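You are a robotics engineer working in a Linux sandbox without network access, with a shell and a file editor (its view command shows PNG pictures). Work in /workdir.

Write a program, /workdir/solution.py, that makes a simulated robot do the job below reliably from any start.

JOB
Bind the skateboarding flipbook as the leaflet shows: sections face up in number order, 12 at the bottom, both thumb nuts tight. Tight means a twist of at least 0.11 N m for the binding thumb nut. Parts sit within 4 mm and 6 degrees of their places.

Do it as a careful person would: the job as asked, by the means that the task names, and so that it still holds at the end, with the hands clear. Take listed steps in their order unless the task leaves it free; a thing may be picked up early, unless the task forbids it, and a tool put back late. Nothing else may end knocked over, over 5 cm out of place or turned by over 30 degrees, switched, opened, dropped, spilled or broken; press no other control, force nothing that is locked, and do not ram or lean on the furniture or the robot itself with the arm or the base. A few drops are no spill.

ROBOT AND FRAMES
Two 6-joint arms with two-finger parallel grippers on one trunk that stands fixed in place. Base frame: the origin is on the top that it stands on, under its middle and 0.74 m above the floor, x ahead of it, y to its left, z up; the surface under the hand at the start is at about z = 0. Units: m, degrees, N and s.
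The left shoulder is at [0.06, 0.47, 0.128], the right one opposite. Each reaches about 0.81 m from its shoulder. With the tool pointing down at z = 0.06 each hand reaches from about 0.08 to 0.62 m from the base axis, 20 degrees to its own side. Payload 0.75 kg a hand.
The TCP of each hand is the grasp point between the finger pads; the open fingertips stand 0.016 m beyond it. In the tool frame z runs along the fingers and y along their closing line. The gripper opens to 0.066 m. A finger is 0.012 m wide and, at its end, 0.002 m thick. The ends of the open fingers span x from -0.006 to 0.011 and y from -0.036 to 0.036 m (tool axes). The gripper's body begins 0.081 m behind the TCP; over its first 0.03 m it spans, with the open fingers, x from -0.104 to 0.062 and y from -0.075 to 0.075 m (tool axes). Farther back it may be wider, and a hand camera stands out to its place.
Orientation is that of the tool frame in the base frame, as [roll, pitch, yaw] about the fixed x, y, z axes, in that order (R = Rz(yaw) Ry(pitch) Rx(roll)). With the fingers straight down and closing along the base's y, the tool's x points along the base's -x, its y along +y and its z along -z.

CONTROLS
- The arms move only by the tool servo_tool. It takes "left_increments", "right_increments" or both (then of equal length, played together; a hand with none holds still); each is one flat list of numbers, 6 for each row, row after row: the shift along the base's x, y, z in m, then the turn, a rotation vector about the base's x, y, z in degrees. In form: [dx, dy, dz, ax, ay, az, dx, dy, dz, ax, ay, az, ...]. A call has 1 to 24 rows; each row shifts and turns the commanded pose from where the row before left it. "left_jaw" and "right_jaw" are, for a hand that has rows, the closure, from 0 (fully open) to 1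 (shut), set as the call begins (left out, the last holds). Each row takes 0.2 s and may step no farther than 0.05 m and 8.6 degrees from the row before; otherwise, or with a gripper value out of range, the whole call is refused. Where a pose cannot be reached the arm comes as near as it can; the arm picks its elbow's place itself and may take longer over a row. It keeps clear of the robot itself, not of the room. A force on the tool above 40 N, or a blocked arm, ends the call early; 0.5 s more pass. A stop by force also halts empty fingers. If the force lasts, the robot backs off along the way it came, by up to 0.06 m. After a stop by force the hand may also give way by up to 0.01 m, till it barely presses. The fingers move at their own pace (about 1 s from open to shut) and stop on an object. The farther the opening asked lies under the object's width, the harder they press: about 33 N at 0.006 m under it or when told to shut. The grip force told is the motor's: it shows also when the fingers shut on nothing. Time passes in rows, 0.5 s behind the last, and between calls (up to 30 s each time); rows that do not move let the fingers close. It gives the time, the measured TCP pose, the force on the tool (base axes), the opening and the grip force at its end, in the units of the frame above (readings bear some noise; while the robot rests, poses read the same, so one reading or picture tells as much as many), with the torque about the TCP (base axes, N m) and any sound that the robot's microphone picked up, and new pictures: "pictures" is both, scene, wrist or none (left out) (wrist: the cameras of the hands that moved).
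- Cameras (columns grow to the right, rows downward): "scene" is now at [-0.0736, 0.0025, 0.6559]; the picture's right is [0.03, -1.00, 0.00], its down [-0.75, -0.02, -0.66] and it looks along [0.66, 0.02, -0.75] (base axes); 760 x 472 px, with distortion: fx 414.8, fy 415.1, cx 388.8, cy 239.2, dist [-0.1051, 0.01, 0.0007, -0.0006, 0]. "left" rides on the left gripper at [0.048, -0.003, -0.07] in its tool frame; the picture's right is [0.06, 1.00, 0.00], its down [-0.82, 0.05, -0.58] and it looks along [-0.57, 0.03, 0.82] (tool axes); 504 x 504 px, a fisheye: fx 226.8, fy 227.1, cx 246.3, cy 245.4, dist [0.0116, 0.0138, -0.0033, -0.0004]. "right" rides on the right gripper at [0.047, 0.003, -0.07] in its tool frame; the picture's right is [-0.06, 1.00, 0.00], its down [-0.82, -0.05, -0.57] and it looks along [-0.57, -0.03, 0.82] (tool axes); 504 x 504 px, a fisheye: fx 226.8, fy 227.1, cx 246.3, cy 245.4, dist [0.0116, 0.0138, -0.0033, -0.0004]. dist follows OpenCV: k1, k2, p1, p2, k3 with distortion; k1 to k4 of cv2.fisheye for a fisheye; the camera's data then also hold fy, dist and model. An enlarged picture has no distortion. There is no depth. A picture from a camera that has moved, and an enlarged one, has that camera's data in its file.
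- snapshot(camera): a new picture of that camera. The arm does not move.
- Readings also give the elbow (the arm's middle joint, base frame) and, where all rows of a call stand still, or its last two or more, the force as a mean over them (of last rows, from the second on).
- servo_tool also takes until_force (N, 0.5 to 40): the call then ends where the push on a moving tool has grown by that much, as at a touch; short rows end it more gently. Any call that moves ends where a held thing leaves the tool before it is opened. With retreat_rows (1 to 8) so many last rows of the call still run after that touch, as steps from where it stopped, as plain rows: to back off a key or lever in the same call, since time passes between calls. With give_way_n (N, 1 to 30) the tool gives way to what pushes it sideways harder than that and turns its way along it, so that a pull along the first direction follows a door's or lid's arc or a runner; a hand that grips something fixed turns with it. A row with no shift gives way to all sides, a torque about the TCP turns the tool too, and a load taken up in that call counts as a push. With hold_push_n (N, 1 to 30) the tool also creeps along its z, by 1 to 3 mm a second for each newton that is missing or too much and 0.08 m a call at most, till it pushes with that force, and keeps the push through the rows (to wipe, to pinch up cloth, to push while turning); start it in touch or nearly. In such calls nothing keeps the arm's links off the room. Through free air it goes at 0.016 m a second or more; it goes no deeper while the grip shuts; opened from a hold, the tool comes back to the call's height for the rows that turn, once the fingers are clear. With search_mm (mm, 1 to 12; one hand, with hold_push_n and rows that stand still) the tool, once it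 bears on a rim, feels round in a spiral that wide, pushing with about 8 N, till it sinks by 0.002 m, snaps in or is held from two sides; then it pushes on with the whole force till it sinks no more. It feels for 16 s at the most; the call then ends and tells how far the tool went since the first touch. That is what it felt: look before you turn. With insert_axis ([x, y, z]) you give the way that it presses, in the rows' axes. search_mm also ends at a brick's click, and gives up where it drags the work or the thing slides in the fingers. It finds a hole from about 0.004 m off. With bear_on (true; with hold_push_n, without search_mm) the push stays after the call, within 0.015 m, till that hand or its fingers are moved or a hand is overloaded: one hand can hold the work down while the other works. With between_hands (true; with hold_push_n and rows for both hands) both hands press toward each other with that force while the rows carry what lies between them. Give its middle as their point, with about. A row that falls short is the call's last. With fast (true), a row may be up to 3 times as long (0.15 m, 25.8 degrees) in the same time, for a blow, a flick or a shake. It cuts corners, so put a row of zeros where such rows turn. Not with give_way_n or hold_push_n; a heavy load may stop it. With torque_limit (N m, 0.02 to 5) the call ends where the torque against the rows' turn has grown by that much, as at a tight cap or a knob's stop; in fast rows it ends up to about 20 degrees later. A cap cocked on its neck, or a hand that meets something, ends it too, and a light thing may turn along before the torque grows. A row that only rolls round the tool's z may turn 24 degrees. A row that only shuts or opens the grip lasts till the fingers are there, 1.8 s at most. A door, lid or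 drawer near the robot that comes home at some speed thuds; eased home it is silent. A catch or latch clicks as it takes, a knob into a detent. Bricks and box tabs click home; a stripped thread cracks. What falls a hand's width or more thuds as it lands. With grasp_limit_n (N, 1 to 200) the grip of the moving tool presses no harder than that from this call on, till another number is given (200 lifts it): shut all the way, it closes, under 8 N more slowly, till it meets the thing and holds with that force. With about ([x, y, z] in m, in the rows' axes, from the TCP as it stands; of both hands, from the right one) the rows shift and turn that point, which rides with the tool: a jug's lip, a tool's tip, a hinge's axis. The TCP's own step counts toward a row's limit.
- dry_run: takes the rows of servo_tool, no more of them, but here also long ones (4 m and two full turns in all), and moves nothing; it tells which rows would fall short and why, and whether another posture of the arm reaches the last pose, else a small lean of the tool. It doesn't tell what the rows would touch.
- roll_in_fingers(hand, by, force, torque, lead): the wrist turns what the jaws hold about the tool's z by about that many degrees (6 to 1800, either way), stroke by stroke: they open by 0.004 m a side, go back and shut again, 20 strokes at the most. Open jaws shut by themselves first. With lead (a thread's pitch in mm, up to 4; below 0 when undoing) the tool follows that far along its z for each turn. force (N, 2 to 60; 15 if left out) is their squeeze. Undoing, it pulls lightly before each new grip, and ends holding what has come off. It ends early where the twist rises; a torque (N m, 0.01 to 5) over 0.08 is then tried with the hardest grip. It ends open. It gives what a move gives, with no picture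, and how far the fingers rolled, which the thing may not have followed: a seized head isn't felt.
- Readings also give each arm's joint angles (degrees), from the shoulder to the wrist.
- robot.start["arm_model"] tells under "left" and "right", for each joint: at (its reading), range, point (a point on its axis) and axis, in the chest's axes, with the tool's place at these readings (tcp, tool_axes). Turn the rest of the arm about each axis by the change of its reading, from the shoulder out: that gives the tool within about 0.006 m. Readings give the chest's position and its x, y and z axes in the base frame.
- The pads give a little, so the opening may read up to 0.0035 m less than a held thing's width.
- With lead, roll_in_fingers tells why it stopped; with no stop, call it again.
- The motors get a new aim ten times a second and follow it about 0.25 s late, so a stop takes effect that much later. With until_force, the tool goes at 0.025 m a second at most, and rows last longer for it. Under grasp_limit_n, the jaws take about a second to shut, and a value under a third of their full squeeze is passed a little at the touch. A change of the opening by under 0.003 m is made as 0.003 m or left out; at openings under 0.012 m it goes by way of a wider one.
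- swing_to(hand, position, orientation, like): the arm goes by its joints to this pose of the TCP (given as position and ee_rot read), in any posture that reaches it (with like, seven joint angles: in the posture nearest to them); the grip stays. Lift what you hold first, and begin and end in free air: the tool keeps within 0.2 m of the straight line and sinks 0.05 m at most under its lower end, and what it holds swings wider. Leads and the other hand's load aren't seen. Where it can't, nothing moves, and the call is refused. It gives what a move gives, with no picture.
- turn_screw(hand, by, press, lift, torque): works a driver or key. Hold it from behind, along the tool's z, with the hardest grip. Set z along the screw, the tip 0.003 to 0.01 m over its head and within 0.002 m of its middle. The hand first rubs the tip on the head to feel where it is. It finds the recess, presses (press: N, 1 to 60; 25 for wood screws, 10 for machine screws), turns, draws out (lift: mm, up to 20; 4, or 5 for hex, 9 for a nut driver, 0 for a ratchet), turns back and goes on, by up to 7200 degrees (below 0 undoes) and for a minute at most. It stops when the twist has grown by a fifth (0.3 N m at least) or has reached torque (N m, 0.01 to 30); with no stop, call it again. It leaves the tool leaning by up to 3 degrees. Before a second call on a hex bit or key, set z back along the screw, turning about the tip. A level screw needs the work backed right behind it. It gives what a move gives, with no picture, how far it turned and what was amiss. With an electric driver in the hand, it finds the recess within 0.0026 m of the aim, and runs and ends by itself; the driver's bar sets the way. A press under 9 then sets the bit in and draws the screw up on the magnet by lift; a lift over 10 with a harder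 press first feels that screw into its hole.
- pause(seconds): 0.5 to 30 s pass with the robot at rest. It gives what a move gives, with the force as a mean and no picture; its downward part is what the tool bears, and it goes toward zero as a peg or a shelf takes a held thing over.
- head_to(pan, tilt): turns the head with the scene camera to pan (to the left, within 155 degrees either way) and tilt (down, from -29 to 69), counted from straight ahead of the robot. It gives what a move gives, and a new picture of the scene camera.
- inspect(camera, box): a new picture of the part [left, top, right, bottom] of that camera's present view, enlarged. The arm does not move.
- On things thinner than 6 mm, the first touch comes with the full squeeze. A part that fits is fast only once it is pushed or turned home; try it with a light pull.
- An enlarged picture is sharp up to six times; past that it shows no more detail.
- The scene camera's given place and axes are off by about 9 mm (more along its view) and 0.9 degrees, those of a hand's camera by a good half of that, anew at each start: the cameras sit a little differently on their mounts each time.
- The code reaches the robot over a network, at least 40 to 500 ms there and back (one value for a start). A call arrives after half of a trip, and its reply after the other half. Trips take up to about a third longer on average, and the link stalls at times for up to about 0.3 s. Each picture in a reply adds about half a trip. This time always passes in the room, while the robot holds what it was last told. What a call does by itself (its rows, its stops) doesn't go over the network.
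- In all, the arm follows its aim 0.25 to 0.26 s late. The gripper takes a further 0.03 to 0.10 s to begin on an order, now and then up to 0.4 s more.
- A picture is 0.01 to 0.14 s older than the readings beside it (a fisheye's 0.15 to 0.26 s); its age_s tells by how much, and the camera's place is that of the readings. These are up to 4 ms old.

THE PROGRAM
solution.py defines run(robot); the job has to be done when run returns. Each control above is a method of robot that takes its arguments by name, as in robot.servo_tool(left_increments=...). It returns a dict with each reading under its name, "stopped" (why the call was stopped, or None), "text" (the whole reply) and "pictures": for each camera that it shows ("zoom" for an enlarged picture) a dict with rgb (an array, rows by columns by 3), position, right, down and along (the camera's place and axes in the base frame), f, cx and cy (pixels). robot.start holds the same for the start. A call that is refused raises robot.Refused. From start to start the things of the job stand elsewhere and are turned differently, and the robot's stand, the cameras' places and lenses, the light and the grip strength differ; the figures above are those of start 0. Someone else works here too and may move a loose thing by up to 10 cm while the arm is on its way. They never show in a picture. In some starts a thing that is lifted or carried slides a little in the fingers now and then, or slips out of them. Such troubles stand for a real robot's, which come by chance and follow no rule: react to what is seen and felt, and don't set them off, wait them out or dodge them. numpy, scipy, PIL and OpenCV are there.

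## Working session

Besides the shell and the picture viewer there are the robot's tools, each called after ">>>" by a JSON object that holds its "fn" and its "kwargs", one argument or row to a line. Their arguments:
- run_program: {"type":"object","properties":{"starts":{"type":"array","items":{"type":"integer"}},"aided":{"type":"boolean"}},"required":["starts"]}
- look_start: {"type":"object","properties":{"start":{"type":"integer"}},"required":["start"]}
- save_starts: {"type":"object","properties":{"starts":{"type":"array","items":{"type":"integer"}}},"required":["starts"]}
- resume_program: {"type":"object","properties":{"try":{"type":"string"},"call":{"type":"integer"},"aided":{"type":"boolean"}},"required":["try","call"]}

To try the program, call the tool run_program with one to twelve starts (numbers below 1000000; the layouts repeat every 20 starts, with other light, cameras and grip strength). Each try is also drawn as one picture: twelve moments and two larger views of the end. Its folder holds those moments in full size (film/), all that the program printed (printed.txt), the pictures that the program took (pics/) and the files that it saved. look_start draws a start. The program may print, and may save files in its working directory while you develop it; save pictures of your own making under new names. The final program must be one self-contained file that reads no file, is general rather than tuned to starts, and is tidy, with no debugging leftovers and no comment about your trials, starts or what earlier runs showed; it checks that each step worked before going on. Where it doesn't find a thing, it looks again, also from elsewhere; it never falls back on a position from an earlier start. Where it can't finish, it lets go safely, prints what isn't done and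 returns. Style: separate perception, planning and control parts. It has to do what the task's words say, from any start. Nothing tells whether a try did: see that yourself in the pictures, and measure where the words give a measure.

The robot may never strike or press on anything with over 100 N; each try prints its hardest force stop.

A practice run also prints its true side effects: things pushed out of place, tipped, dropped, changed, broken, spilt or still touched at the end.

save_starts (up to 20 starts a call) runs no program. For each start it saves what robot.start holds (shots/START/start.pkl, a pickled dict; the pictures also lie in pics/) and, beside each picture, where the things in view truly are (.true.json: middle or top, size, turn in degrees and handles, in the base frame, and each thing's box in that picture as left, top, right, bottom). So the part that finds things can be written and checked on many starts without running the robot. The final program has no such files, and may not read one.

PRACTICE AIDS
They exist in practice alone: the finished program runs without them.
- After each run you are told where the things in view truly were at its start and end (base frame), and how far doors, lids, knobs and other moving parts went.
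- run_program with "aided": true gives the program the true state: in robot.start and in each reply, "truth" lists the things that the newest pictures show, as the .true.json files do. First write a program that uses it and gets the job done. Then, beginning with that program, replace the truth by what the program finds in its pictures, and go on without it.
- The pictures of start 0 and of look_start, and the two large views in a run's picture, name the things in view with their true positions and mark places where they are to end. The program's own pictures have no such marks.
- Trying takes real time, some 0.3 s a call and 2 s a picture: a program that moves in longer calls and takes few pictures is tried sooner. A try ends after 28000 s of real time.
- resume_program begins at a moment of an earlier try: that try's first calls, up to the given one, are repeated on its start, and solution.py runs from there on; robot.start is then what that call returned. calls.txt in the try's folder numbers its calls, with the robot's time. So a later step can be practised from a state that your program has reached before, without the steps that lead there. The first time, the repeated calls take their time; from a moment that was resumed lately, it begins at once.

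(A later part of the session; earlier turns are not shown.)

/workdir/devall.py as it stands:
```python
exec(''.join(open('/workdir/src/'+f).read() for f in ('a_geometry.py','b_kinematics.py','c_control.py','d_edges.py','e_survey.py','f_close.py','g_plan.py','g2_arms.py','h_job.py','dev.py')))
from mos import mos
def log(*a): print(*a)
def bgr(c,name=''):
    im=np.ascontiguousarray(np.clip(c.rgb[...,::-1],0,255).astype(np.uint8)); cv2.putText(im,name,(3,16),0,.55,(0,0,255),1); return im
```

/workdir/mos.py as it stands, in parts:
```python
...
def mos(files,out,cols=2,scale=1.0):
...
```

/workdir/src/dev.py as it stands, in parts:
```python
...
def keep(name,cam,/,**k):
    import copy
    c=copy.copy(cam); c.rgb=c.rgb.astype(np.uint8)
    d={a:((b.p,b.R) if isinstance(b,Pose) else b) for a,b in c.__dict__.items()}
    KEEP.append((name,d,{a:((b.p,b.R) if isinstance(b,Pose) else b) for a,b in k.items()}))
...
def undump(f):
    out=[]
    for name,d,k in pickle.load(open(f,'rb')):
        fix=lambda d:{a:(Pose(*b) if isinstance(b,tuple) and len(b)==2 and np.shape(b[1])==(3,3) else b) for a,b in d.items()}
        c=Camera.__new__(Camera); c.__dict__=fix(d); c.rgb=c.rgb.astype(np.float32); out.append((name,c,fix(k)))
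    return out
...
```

```bash
cd /workdir; grep -E "^(TURNOVER|  laid|down|SOUND|MISGRIP|  dry|HALT|STOP|MOVED|on |pressed)" runs/041_start88/log.txt | cut -c1-150 | head -60
```

```text
down [ 0.84 -0.52  0.81  0.01  0.02  0.11]
down [ 0.45 -0.43  0.2  -0.05  0.01 -0.22]
SOUND 63 heard: thud
TURNOVER left [-0.53 -0.85 -0.01] [ 0.  0. -1.] [ 0.  0. -1.] [-1.    0.   -0.01] [0.26 0.18 0.01] 71
down [ 0.88  0.27 -0.58 -0.18 -0.06 -0.03]
STOPPED 79 stopped in row 6 (left hand): the held thing left the tool; the commanded pose is now the measured one
HALT left [-0.24 -1.43 -0.69  0.16  0.19 -0.16]
TURNOVER right [-0.75 -0.66  0.03] [ 0.13  0.12 -0.98] [ 0.17 -0.   -0.98] [-1.    0.    0.03] [ 0.27 -0.16  0.01] 90
down [-0.12 -0.23 -3.31 -0.4   0.11  0.22]
TURNOVER right [-0.75 -0.66 -0.01] [ 0.13  0.12 -0.98] [ 0.5  -0.   -0.87] [-0.94  0.   -0.35] [ 0.27 -0.16  0.01] 153
down [ 0.74  0.04 -3.28  0.21 -0.13  0.32]
  dry left hand would fall short: row 4, 5, 6, 7, 8, 9 (row 4: joint 6 at its end (1 is at the shoulder); short by 0.003 m and 3.0 degrees; another po
TURNOVER right [-0.74 -0.67 -0.01] [ 0.13  0.12 -0.98] [ 0.17 -0.   -0.98] [-1.    0.   -0.01] [ 0.27 -0.16  0.01] 180
down [ 0.2   0.03 -5.5  -0.1   0.09  0.1 ]
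down [ 0.37 -0.85  0.1   0.18  0.09  0.15]
TURNOVER left [ 0.95  0.32 -0.02] [ 0.  0. -1.] [ 0.  0. -1.] [-1.    0.   -0.02] [0.26 0.18 0.01] 231
down [ 1.26 -0.88  0.02  0.04 -0.1  -0.28]
  laid 249 [([0.418, 0.016, 0.017], 132.0, 90), ([0.282, 0.17, 0.017], -90.0, 90)]
TURNOVER left [-1.   -0.01  0.01] [ 0.5   0.01 -0.87] [-0.71  0.   -0.71] [-0.25 -0.    0.97] [0.26 0.18 0.01] 253
down [ 3.73 -0.42 -2.34 -1.24 -1.44 -0.09]
  laid 284 [([0.418, 0.016, 0.017], 132.0, 90), ([0.283, 0.172, 0.016], -22.0, 0)]
down [ 1.08 -0.23  1.08  0.12 -0.11  0.  ]
SOUND 303 heard: thud
down [ 0.79 -0.57  0.84  0.09  0.07  0.  ]
SOUND 328 heard: thud
TURNOVER right [-0.74 -0.67 -0.01] [ 0.13  0.12 -0.98] [ 0.17 -0.   -0.98] [-1.    0.   -0.01] [ 0.27 -0.16  0.01] 343
down [-0.35 -0.23 -5.26 -0.31  0.33  0.35]
TURNOVER right [-0.74 -0.67 -0.  ] [ 0.13  0.12 -0.98] [ 0.5  -0.   -0.87] [-0.94  0.   -0.35] [ 0.27 -0.16  0.01] 377
down [-0.03 -0.96 -3.02 -0.08  0.07  0.  ]
TURNOVER left [-0.74 -0.67 -0.01] [ 0.12 -0.13 -0.98] [-0.   -0.17 -0.98] [-1.   -0.   -0.01] [0.26 0.18 0.01] 413
SOUND 418 left hand out of reach, approached as far as the arm can: row 2 (row 2: joint 6 at its end (1 is at the shoulder); short by 0.02 m and 2.0 d
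SOUND 419 left hand out of reach, approached as far as the arm can: row 1 (row 1: joint 6 at its end (1 is at the shoulder); short by 0.011 m and 1.0 
SOUND 420 left hand out of reach, approached as far as the arm can: row 1 (row 1: joint 6 at its end (1 is at the shoulder); short by 0.012 m and 1.0 
SOUND 422 left hand out of reach, approached as far as the arm can: row 1 (row 1: joint 6 at its end (1 is at the shoulder); short by 0.01 m and 1.0 d
SOUND 423 left hand out of reach, approached as far as the arm can: row 1 (row 1: joint 6 at its end (1 is at the shoulder); short by 0.008 m and 1.0 
HALT left [-0.29  4.19  5.08  6.71 -6.08 -7.34]
SOUND 425 left hand out of reach, approached as far as the arm can: row 1 (row 1: joint 6 at its end (1 is at the shoulder); short by 0.018 m and 4.0 
HALT left [-0.32  4.33  4.06  6.52 -4.98 -7.28]
down [-12.91  -4.47 -72.53   0.85   4.33  -1.47]
SOUND 428 left hand out of reach, approached as far as the arm can: row 1 (row 1: joint 6 at its end (1 is at the shoulder); short by 0.02 m and 5.0 d
  dry left hand would fall short: row 4, 5, 6, 8, 9 (row 4: joint 6 at its end (1 is at the shoulder); short by 0.003 m and 3.0 degrees; another postu
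  dry left hand would fall short: row 4, 5, 6, 7, 8, 9 (row 4: joint 6 at its end (1 is at the shoulder); short by 0.004 m and 4.0 degrees; another po
TURNOVER right [-0.75 -0.66  0.02] [ 0.13  0.11 -0.98] [ 0.17 -0.   -0.98] [-1.    0.    0.02] [ 0.27 -0.16  0.01] 443
down [ 0.72 -0.62 -4.92 -0.29  0.28  0.31]
  dry left hand would fall short: row 4, 5, 6, 8, 9 (row 4: joint 6 at its end (1 is at the shoulder); short by 0.003 m and 3.0 degrees; another postu
TURNOVER right [-0.74 -0.67 -0.  ] [ 0.13  0.12 -0.98] [ 0.5  -0.   -0.87] [-0.94 -0.   -0.35] [ 0.27 -0.16  0.01] 487
down [ 1.71 -0.88 -0.17 -0.12 -0.33  0.17]
  laid 525 [([0.284, -0.172, 0.017], 90.0, 90), ([0.358, 0.037, 0.017], 89.0, 90)]
TURNOVER right [-1.    0.01  0.01] [ 0.5  -0.   -0.87] [-0.71  0.   -0.71] [-0.25  0.    0.97] [ 0.27 -0.16  0.01] 531
down [ 2.36  1.15 -1.54  1.08 -1.65  0.4 ]
  laid 551 [([0.28, -0.171, 0.016], 111.0, 0), ([0.358, 0.037, 0.017], 89.0, 90)]
down [ 1.23 -0.15  0.87  0.15 -0.26  0.4 ]
on [ 0.52  0.43 -3.05  0.22 -0.08  0.  ] [ 0.33 -0.11  0.02 -0.   -0.    0.04] [([0.24, 0.042, 0.077], 112.0, 0), ([0.358, 0.037, 0.017], 89.0, 90)]
pressed [ 0.12  0.39  1.24 -0.   -0.01 -0.  ] [([0.241, 0.042, 0.073], 112.0, 0), ([0.358, 0.037, 0.017], 89.0, 90)]
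```

```bash
cd /workdir; grep -nE "^(  nut sought|  truth|TURNOVER|nuts|  lying nut)" runs/042_start84/log.txt | grep -B4 -A2 -E "TURNOVER.* (207|393|449)$" | cut -c1-150; cat > o35.py <<'E'
exec(open('devall.py').read())
K=undump('runs/042_start84/keep.pkl'); E=[k for k in K if k[0]=='examine']; print(len(E))
mos([bgr(e[1],str(i)) for i,e in enumerate(E)],'pics/a.png',7,.34)
E
python o35.py
```

```text
80:  nut sought 0.61 [330.03 -99.96  18.12] [-1.   -0.07  0.02] [0.48 0.61 0.61 0.51]
81:  truth [([0.101, -0.194, 0.008], 50.0, 90), ([0.328, -0.22, 0.016], 110.0, 0)]
82:  nut sought 0.74 [327.31 -85.55  74.4 ] [ 0.   -0.83  0.55] [0.55 0.74 0.71 0.49]
83:  truth [([0.101, -0.194, 0.008], 50.0, 90), ([0.328, -0.22, 0.016], 110.0, 0)]
84:TURNOVER right [ 0.   -0.83  0.55] [ 0.  0. -1.] [-0.71  0.   -0.71] [-0.2  -0.    0.98] [ 0.33 -0.22  0.01] 207
85:  lying nut 0.75 [-0.62 -3.04 -1.34  5.11  0.13 -0.04]
86:  lying nut 0.69 [-0.25 -1.32 -1.54  1.7   0.06 -0.11]
--
163:nuts []
164:nuts [[ 389.44 -311.84   22.  ]]
165:  nut sought 0.85 [268.95 -76.12  43.5 ] [0.83 0.01 0.56] [0.55 0.85 0.83 0.48]
166:  truth [([0.101, -0.194, 0.008], 50.0, 90), ([0.265, -0.086, 0.017], 4.0, 90)]
167:TURNOVER right [0.83 0.01 0.56] [ 0.  0. -1.] [ 0.5  -0.   -0.87] [0.43 0.   0.9 ] [ 0.33 -0.22  0.01] 393
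168:  lying nut 0.46 [ 3.69 -2.6  -1.31  0.39  0.41 -0.92]
171:nuts []
--
181:  nut sought 0.69 [ 398.74 -324.91   21.34] [0.85 0.02 0.52] [0.39 0.69 0.53 0.36]
182:  truth [([0.101, -0.194, 0.008], 50.0, 90), ([0.265, -0.086, 0.017], 4.0, 90)]
183:  nut sought 0.73 [ 383.33 -323.15   29.07] [-0.85 -0.01  0.52] [0.41 0.73 0.72 0.34]
184:  truth [([0.101, -0.194, 0.008], 50.0, 90), ([0.265, -0.086, 0.017], 4.0, 90)]
185:TURNOVER right [-0.85 -0.01  0.52] [ 0.  0. -1.] [-0.71  0.   -0.71] [-0.23 -0.    0.97] [ 0.33 -0.22  0.01] 449
186:  lying nut 0.76 [-1.69 -1.1  -0.61 -0.26 -3.63 -0.19]
187:  lying nut 0.71 [-0.56 -0.04 -1.07  0.05 -0.6   0.12]
21
```

View /workdir/pics/a.png

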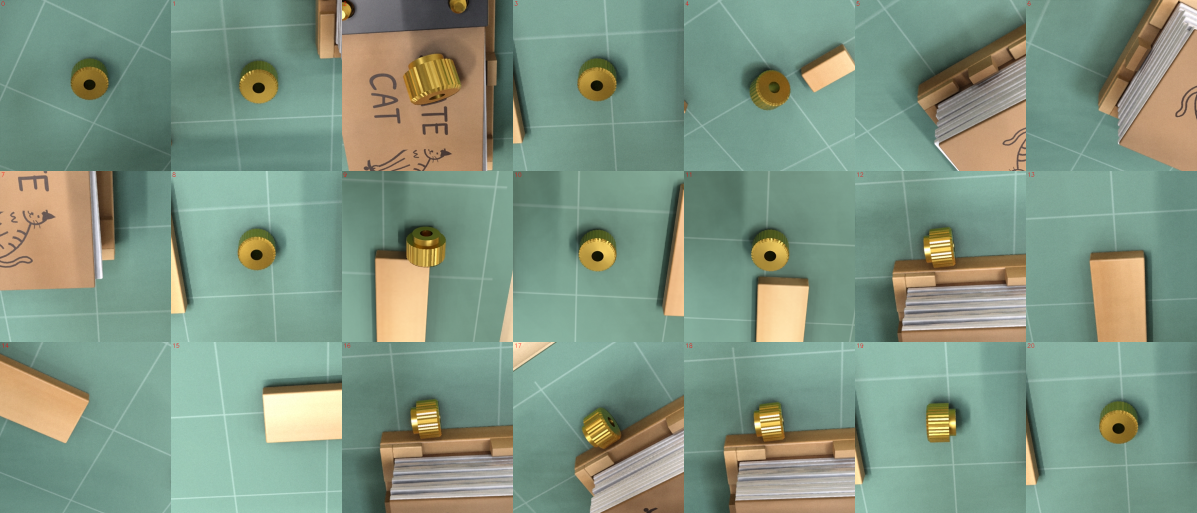

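```bash
cd /workdir && ls && wc -l src/*.py | cut -c1-100 && cat mk.sh
```

```text
an1.pkl
an1.py
an10.py
an11.py
an12.py
an13.py
an14.py
an2.pkl
an2.py
an3.py
an4.py
an5.pkl
an5.py
an6.py
an7.py
an8.py
an9.py
cam.py
devall.py
digits.pkl
e1.py
e2.py
e3.py
e3lib.py
e4.py
e5.py
ev.sh
gt.py
kin.py
lib0.py
mk.sh
mkres.py
mkres.sh
mos.py
n1.py
n2.py
n3.py
n4.py
n5.py
n6.py
n7.py
o1.py
o10.py
o11.py
o12.py
o13.py
o14.py
o15.py
o16.py
o17.py
o18.py
o19.py
o2.py
o20.py
o21.py
o22.py
o23.py
o24.py
o25.py
o26.py
o27.py
o28.py
o29.py
o3.py
o30.py
o31.py
o32.py
o33.py
o34.py
o35.py
o4.py
o5.py
o6.py
o7.py
o8.py
o9.py
old
pics
runs
shots
solution.py
src
start0
t1.py
t2.py
v1.py
v2.py
v3.py
v4.py
v5.py
v6.py
v7.py
v8.py
v9.py
   151 src/a_geometry.py
    70 src/b_kinematics.py
   219 src/c_control.py
   213 src/d_edges.py
    78 src/dev.py
   206 src/e_survey.py
   216 src/f_close.py
   137 src/g2_arms.py
   218 src/g_plan.py
   549 src/h_job.py
     1 src/state.py
    19 src/x1.py
    28 src/x2.py
    34 src/x3.py
    25 src/x4.py
    15 src/x5.py
  2179 total
#!/bin/bash
cd /workdir/src && cat a_geometry.py b_kinematics.py c_control.py d_edges.py e_survey.py f_close.py g_plan.py g2_arms.py h_job.py dev.py "$@" > ../solution.py
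```

```bash
cd /workdir && cat src/a_geometry.py src/b_kinematics.py src/c_control.py
```

```text
"""Binds the flipbook: sections 12 to 1, front cover and spine bar over the posts, then both thumb nuts."""
from itertools import combinations, product

import cv2
import numpy as np
from scipy.ndimage import map_coordinates
from scipy.optimize import least_squares, linear_sum_assignment, nnls
from scipy.spatial.transform import Rotation

MM = 0.001
X, Y, Z = np.eye(3)


class Unfinished(Exception):
    """The job can't be carried on."""


class Slipped(Exception):
    """What a hand held has left its fingers."""


# ---------------------------------------------------------------- geometry

def turn(vector):
    """Rotation matrix of a rotation vector in degrees."""
    return cv2.Rodrigues(np.radians(np.asarray(vector, float)))[0]


def turn_vector(matrix):
    return Rotation.from_matrix(matrix).as_rotvec(degrees=True)


def unit(v):
    return v / (np.linalg.norm(v, axis=-1, keepdims=True) + 1e-12)


def grid(xs, ys, zs):
    return np.stack(np.meshgrid(xs, ys, zs), -1).reshape(-1, 3).astype(float)


def around(reach, step):
    return np.arange(-(reach // step), reach // step + 1) * step


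def aside(shift):
    """The level length of a shift."""
    return np.linalg.norm(np.asarray(shift)[..., :2], axis=-1)


class Pose:
    """A rigid frame: origin p and axes R (columns)."""

    def __init__(self, p=(0, 0, 0), R=np.eye(3)):
        self.p, self.R = np.array(p, float), np.array(R, float)

    def __matmul__(self, other):
        return Pose(self.p + self.R @ other.p, self.R @ other.R)

    def inverse(self):
        return Pose(-self.p @ self.R, self.R.T)

    def outer(self, points):
        return np.asarray(points) @ self.R.T + self.p

    def inner(self, points):
        return (np.asarray(points) - self.p) @ self.R

    def moved(self, shift, vector=(0, 0, 0)):
        """Shifted, and turned about its own origin, along the outer axes."""
        return Pose(self.p + shift, turn(vector) @ self.R)

    def to(self, other):
        """The shift and the rotation vector that lead to the other pose."""
        return np.r_[other.p - self.p, turn_vector(other.R @ self.R.T)]

    @property
    def yaw(self):
        return np.degrees(np.arctan2(self.R[1, 0], self.R[0, 0]))

    @property
    def tilt(self):
        return np.degrees(np.arccos(np.clip(self.R[2, 2], -1, 1)))


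def level(p, yaw=0.0):
    return Pose(p, turn(Z * yaw))


class Camera:
    """A picture with its lens model and its pose (x right, y down, z along)."""

    def __init__(self, picture, pose=None):
        self.rgb = np.asarray(picture["rgb"], np.float32)
        u, _, vt = np.linalg.svd(np.array([picture[k] for k in ("right", "down", "along")], float).T)
        self.given = Pose(picture["position"], u @ vt)
        self.pose = pose or self.given
        self.model = picture.get("model")
        self.dist = np.array(picture.get("dist", np.zeros(5)), float)
        self.f = np.array([picture["f"], picture.get("fy", picture["f"])], float)
        self.c = np.array([picture["cx"], picture["cy"]], float) - (0.5 if self.model else 0.0)

    def project(self, points, pose=None):
        local = (pose or self.pose).inner(points)
        if self.model == "fisheye":
            radius = np.hypot(local[..., 0], local[..., 1]) + 1e-12
            angle = np.arctan2(radius, local[..., 2])
            bent = angle * np.polyval(np.r_[self.dist[::-1], 1], angle ** 2)
            flat = local[..., :2] * (bent / radius)[..., None]
        else:
            flat = local[..., :2] / np.maximum(local[..., 2:], 1e-6)
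            if self.model:
                k1, k2, p1, p2, k3 = self.dist
                x, y = flat[..., 0], flat[..., 1]
                r2 = np.minimum(x * x + y * y, 2.0)
                gain = 1 + r2 * (k1 + r2 * (k2 + r2 * k3))
                flat = np.stack([x * gain + 2 * p1 * x * y + p2 * (r2 + 2 * x * x),
                                 y * gain + p1 * (r2 + 2 * y * y) + 2 * p2 * x * y], -1)
        return flat * self.f + self.c

    def rays(self, pixels):
        pixels = np.asarray(pixels, float)
        matrix = np.array([[self.f[0], 0, self.c[0]], [0, self.f[1], self.c[1]], [0, 0, 1]])
        undistort = cv2.fisheye.undistortPoints if self.model == "fisheye" else cv2.undistortPoints
        flat = undistort(pixels.reshape(-1, 1, 2), matrix, self.dist).reshape(pixels.shape)
        return unit(np.concatenate([flat, np.ones_like(flat[..., :1])], -1)) @ self.pose.R.T

    def on_plane(self, pixels, z):
        rays = self.rays(pixels)
        return self.pose.p + rays * ((z - self.pose.p[2]) / rays[..., 2])[..., None]

    def sees(self, pixels, margin=3):
        size = np.array(self.rgb.shape[1::-1])
        inside = ((pixels > margin) & (pixels < size - 1 - margin)).all(-1)
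        if self.model == "fisheye":
            inside &= np.linalg.norm(pixels - self.c, axis=-1) < 1.06 * self.f[0]
        return inside

    def colours(self, pixels):
        flat = np.asarray(pixels, float).reshape(-1, 2).T[::-1]
        channels = [map_coordinates(self.rgb[..., k], flat, order=1) for k in range(3)]
        return np.stack(channels, -1).reshape(np.shape(pixels)[:-1] + (3,))

    def flatten(self, pose, xs, ys):
        """The plane z = 0 of a pose as a picture: rows follow xs, columns follow ys."""
        grid = np.stack(np.broadcast_arrays(xs[:, None], ys[None], 0.0), -1)
        pixels = self.project(pose.outer(grid))
        seen = self.sees(pixels, 0)
        pixels = pixels.astype(np.float32)
        return cv2.remap(self.rgb, pixels[..., 0], pixels[..., 1], cv2.INTER_LINEAR) * seen[..., None], seen


# ---------------------------------------------------------------- kinematics

JOINT_LOW = np.array([-175, -104, 2, -175, -105, -175.0])
JOINT_HIGH = np.array([175, 70, 178, 175, 126, 175.0])
UPPER_ARM, FOREARM, HAND = np.array([0.05955, 0, 0.3]), 0.3, 0.2
LONGEST_REACH = 0.598


def about(axis, degrees):
    c, s = np.cos(np.radians(degrees)), np.sin(np.radians(degrees))
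    if axis == "y":
        return np.array([[c, 0, s], [0, 1, 0], [-s, 0, c]])
    return np.array([[c, -s, 0], [s, c, 0], [0, 0, 1]])


class Chain:
    """The joints of one arm. With errors of zero it gives the robot's own readings."""

    def __init__(self, side, errors=np.zeros(11)):
        self.side, self.errors = side, np.array(errors, float)
        self.sign = 1 if side == "right" else -1
        self.offsets = self.errors[:6]
        self.shoulder = np.array([0.06, -0.47 * self.sign, 0.128]) + self.errors[6:9] * MM
        self.stand = turn([*self.errors[9:11], 0])

    def frames(self, q):
        q, s = q + self.offsets, self.sign
        swung = self.stand @ about("z", s * q[0])
        upper = swung @ about("y", q[1])
        fore = upper @ about("y", q[2])
        rolled = fore @ about("z", s * q[3])
        bent = rolled @ about("y", q[4])
        elbow = self.shoulder + upper @ UPPER_ARM
        wrist = elbow + fore[:, 2] * FOREARM
        tool = Pose(wrist + bent[:, 2] * HAND, bent @ about("z", s * q[5]))
        axes = np.array([s * swung[:, 2], swung[:, 1], upper[:, 1], s * fore[:, 2], rolled[:, 1], s * bent[:, 2]])
        return tool, axes, np.array([self.shoulder, self.shoulder, elbow, wrist, wrist, wrist])

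    def tool(self, q):
        return self.frames(q)[0]

    def jacobian(self, q):
        tool, axes, points = self.frames(q)
        return np.vstack([np.radians(np.cross(axes, tool.p - points).T), axes.T])

    def reach(self, pose):
        return np.linalg.norm(pose.p - pose.R[:, 2] * HAND - self.shoulder)

    def joints(self, pose):
        """The elbow-up joint angles for a tool pose; out of reach, the arm points at it."""
        s = self.sign
        wrist = self.stand.T @ (pose.p - pose.R[:, 2] * HAND - self.shoulder)
        span, upper = min(np.linalg.norm(wrist), LONGEST_REACH + 4 * MM), np.linalg.norm(UPPER_ARM)
        crook = np.degrees(np.arctan2(UPPER_ARM[0], UPPER_ARM[2]))
        swing = np.degrees(np.arctan2(wrist[1], wrist[0]))
        at_shoulder, at_elbow = np.degrees(np.arccos(np.clip(
            [(upper ** 2 + span ** 2 - FOREARM ** 2) / (2 * upper * span),
             (span ** 2 - upper ** 2 - FOREARM ** 2) / (2 * upper * FOREARM)], -1, 1)))
        lift = np.degrees(np.arctan2(np.hypot(*wrist[:2]), wrist[2])) - at_shoulder - crook
        bend = at_elbow + crook
        rest = (self.stand @ about("z", swing) @ about("y", lift + bend)).T @ pose.R
        roll, pitch, spin = Rotation.from_matrix(rest).as_euler("ZYZ", degrees=True)
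        return np.array([s * swing, lift, bend, s * roll, pitch, s * spin]) - self.offsets

    def margin(self, pose):
        """Degrees left to the nearest joint limit; below zero the pose is out of reach."""
        q = self.joints(pose)
        return min((q - JOINT_LOW).min(), (JOINT_HIGH - q).min(), (LONGEST_REACH - self.reach(pose)) / MM)


# ---------------------------------------------------------------- control

FRICTION = np.array([0.15, 1.0, 0.3, 0.2, 0.3, 0.2])  # degrees by which a joint trails its aim
SAG = np.array([0, -1.2, -0.35, 0, 0.2, 0])  # degrees by which the aim has to lead against gravity
RUN_UP = np.array([1.0, 3.5, 2.0, 1.5, -2.5, 1.5])  # joint travel of an approach from above
RUN_UP_PROFILE = (0.6, 1, 0.5, 0.15, 0, 0)
ONWARD = np.sign(RUN_UP)
STOP_SHORT = np.array([0.35, 0.9, 0.8, 0.4, -1.2, 0.6])
CARE = np.array([0.15 * MM, 0.15 * MM, 0.6 * MM, 0.6, 0.4, 0.3])  # misses that count alike
SHOULDER, SPIN = np.eye(6)[[1, 5]]
TIPS = Pose(np.array([3.5, 0, 14.3]) * MM)
FULL_OPENING = 66 * MM


def near(miss, within):
    return aside(miss) < within and abs(miss[2]) < 2.5 * within and np.abs(miss[3:5]).max() < 1.5 and abs(miss[5]) < 0.8


class Hand:
    """One arm with its gripper and camera. Poses are true ones, by the calibrated chain."""

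    def __init__(self, robot, side):
        self.robot, self.side = robot, side
        self.nominal, self.chain = Chain(side), Chain(side)
        self.take(robot.start)
        self.aim, self.aim_known = self.q + SAG, False
        self.sag = SAG  # as it has been found lately
        self.lens = self.told_mount = self.mount = None
        self.held = self.held_width = None  # the pose in the tool frame of what it carries

    def take(self, reply):
        self.reply = reply
        angles = reply[self.side + "_ee_rot"]
        self.reading = Pose(reply[self.side + "_position"], Rotation.from_euler("xyz", angles, degrees=True).as_matrix())
        self.q = self.nominal.joints(self.reading)
        self.opening = reply[self.side + "_grip_width"]
        return reply

    @property
    def pose(self):
        return self.chain.tool(self.q)

    @property
    def load(self):
        return self.pose @ self.held

    def play(self, aims, opening=None, **options):
        """Runs through joint aims, one row each. Returns whether it was stopped on the way."""
        rows, last = [], self.nominal.tool(self.aim)
        for aim in aims:
            pose = self.nominal.tool(aim)
            step = last.to(pose)
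            parts = int(max(np.linalg.norm(step[:3]) / 0.048, np.linalg.norm(step[3:]) / 8.4)) + 1
            rows += [step / parts] * parts
            last = pose
        if opening is not None:
            options[self.side + "_jaw"] = float(np.clip(1 - opening / FULL_OPENING, 0, 1))
            self.held_width = None
        plant(self, aims)  # dev
        for first in range(0, len(rows), 24):
            options[self.side + "_increments"] = np.ravel(rows[first:first + 24]).tolist()
            if self.take(self.robot.servo_tool(**options))["stopped"]:
                break
        self.aim = np.array(aims[-1])
        plant(self, None)  # dev
        halted = bool(self.reply["stopped"]) or np.abs(self.aim - self.q).max() > 7
        if halted:
            log("HALT", self.side, self.aim - self.q)
            self.aim, self.aim_known = self.q + SAG, False
        if self.held_width and self.opening < self.held_width - 4 * MM:
            self.held_width = None
            raise Slipped
        return halted

    def regain_aim(self):
        """Sets the robot's commanded pose outright, where it isn't known or has drifted. Only for free air."""
        if self.aim_known and np.abs(self.sag - SAG).max() < 1.2:
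            return
        log("REGAIN", self.side, self.sag - SAG)
        aim = np.clip(self.q + SAG, JOINT_LOW + 1, JOINT_HIGH - 1)
        told = self.nominal.tool(aim)
        angles = Rotation.from_matrix(told.R).as_euler("xyz", degrees=True)
        try:
            self.take(self.robot.swing_to(hand=self.side, position=told.p.tolist(), orientation=angles.tolist(),
                                          like=np.insert(aim, 2, 0).tolist()))
            self.aim, self.sag, self.aim_known = aim, SAG, not self.reply["stopped"]
        except self.robot.Refused:
            log("REFUSED")
            self.aim_known = False

    def hold(self, rows=1, opening=None, **options):
        return self.play([self.aim] * rows, opening, **options)

    def line(self, start, pose, step):
        """Joint angles along the straight tool path from given joint angles to a pose."""
        first = self.chain.tool(start)
        way = first.to(pose)
        spin = self.chain.joints(pose)[5] - start[5]
        count = int(max(np.linalg.norm(way[:3]), np.linalg.norm(way[3:]) / 180, abs(spin) / 180) / step) + 1
        return [np.r_[self.chain.joints(first.moved(*np.split(way * share, 2)))[:5], start[5] + spin * share]
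                for share in np.arange(1, count + 1) / count]

    def travel(self, *poses, step=0.04, rest=1, **options):
        """Moves through free air along straight lines, good to a few millimetres."""
        path = [self.q]
        for pose in poses:
            path += self.line(path[-1], pose, step)
        leads = FRICTION * np.clip(np.diff(path, axis=0) / 0.3, -1, 1)
        aims = [q + self.sag + lead for q, lead in zip(path, [0.7 * leads[0], *leads])]
        return self.play(aims + aims[-1:] * rest, **options)

    def can_reach(self, poses):
        """Whether the robot would let the tool go through these poses, with its run-up and its lead."""
        aims = [self.aim]
        for pose, share in product(poses, (-1, 0.6)):
            aim = self.chain.joints(pose) + SAG + share * RUN_UP
            aims += list(np.linspace(aims[-1], aim, int(abs(aim[5] - aims[-1][5]) / 90) + 2)[1:])
        told = [self.nominal.tool(q) for q in aims]
        rows = np.ravel([a.to(b) for a, b in zip(told, told[1:])]).tolist()
        try:
            text = self.robot.dry_run(**{self.side + "_increments": rows})["text"]
        except self.robot.Refused:
            return False
        log("  dry", text[:150]) if "fall short" in text else None
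        return "fall short" not in text

    def approach(self, pose):
        """Backs off upward and comes back to just short of the pose, each joint from its usual side."""
        goal = self.chain.joints(pose) - STOP_SHORT
        aim = goal + self.sag + FRICTION * ONWARD
        stopped = self.play([aim - RUN_UP * share for share in RUN_UP_PROFILE])
        if not stopped:
            self.sag = 0.6 * self.sag + 0.4 * (self.aim - self.q - FRICTION * ONWARD)
        return stopped

    def miss(self, pose):
        """What is left to go to a tool pose: shift of the finger tips, and turn."""
        return (self.pose @ TIPS).to(pose @ TIPS)

    def onward_step(self, pose):
        """The joint step toward a pose that reverses no joint, and what it leaves to go."""
        jacobian = self.chain.jacobian(self.q)
        jacobian[:3] += np.radians(np.cross(jacobian[3:].T, self.pose.R @ TIPS.p)).T
        miss = self.miss(pose)
        size = nnls(jacobian * ONWARD / CARE[:, None], miss / CARE)[0]
        return size * ONWARD, miss - jacobian @ (size * ONWARD)

    def creep(self, pose, share=1.0, **options):
        """Goes on toward a near pose without crossing any joint's friction band."""
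        step = self.onward_step(pose)[0] * share
        count = int(np.linalg.norm(self.miss(pose)[:3]) / (3 * MM)) + 1
        return self.play([self.aim + step * min(k / count, 1) for k in range(1, count + 2)], **options)

    def sink(self, pose, push=5 * MM, **options):
        """Creeps down to a pose; where something bears the tool, it leads by at most so much."""
        lead = 0.0
        for _ in range(5):
            gap = -self.miss(pose)[2]
            if gap < 0.6 * MM or lead > push or self.creep(pose, **options):
                break
            lead = max(0.0, lead - self.miss(pose)[2])
        return -self.miss(pose)[2]

    def settle(self, pose, within=0.5 * MM):
        """Brings the finger tips to rest on a pose, from above and ready to go on down."""
        for _ in range(4):
            if self.approach(pose):
                return False
            for step in range(7):
                miss, left = self.miss(pose), self.onward_step(pose)[1]
                if near(miss, within):
                    return True
                if not near(left, within * 0.8):
                    break
                if self.creep(pose, 0.85):
                    return False
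        return near(self.miss(pose), 2 * within)

    def close_in(self, over, goal, within, push=5 * MM):
        """Settles over a goal and, if that is well aimed, sinks to it. Returns how far it stays above."""
        for _ in range(2):
            if self.settle(over, within) or aside(self.miss(over)) < 2.5 * within:
                return self.sink(goal, push)
        return np.inf

    def spin(self, degrees):
        """Turns the last joint alone, clockwise as seen from behind the tool."""
        count = int(abs(degrees) / 8.3) + 1
        return self.play([self.aim + SPIN * self.chain.sign * degrees * k / count for k in range(1, count + 1)])

    @property
    def twist(self):
        """The torque read against such a turn."""
        return -self.reading.R[:, 2] @ self.reply[self.side + "_ft_torque"]

    def camera(self, picture):
        camera = Camera(picture)
        camera.q = self.nominal.joints(camera.given @ self.told_mount.inverse())
        camera.tool = self.chain.tool(camera.q)
        camera.pose = camera.tool @ self.mount
        camera.opening = self.opening
        return camera

    def look(self):
        if self.told_mount is None:
            self.hold(2, pictures="wrist")
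            picture = self.reply["pictures"][self.side]
            self.lens = Camera(picture)
            self.told_mount = self.mount = self.reading.inverse() @ self.lens.given
            return self.camera(picture)
        return self.camera(self.robot.snapshot(camera=self.side)["pictures"][self.side])

    def look_closely(self, point, half=120):
        """An enlarged picture round a point, of twice so many of the camera's pixels across."""
        middle = np.clip(self.lens.project(point, self.pose @ self.mount), half, len(self.lens.rgb) - half)
        reply = self.robot.inspect(camera=self.side, box=np.r_[middle - half, middle + half].tolist())
        return self.camera(reply["pictures"]["zoom"])
```

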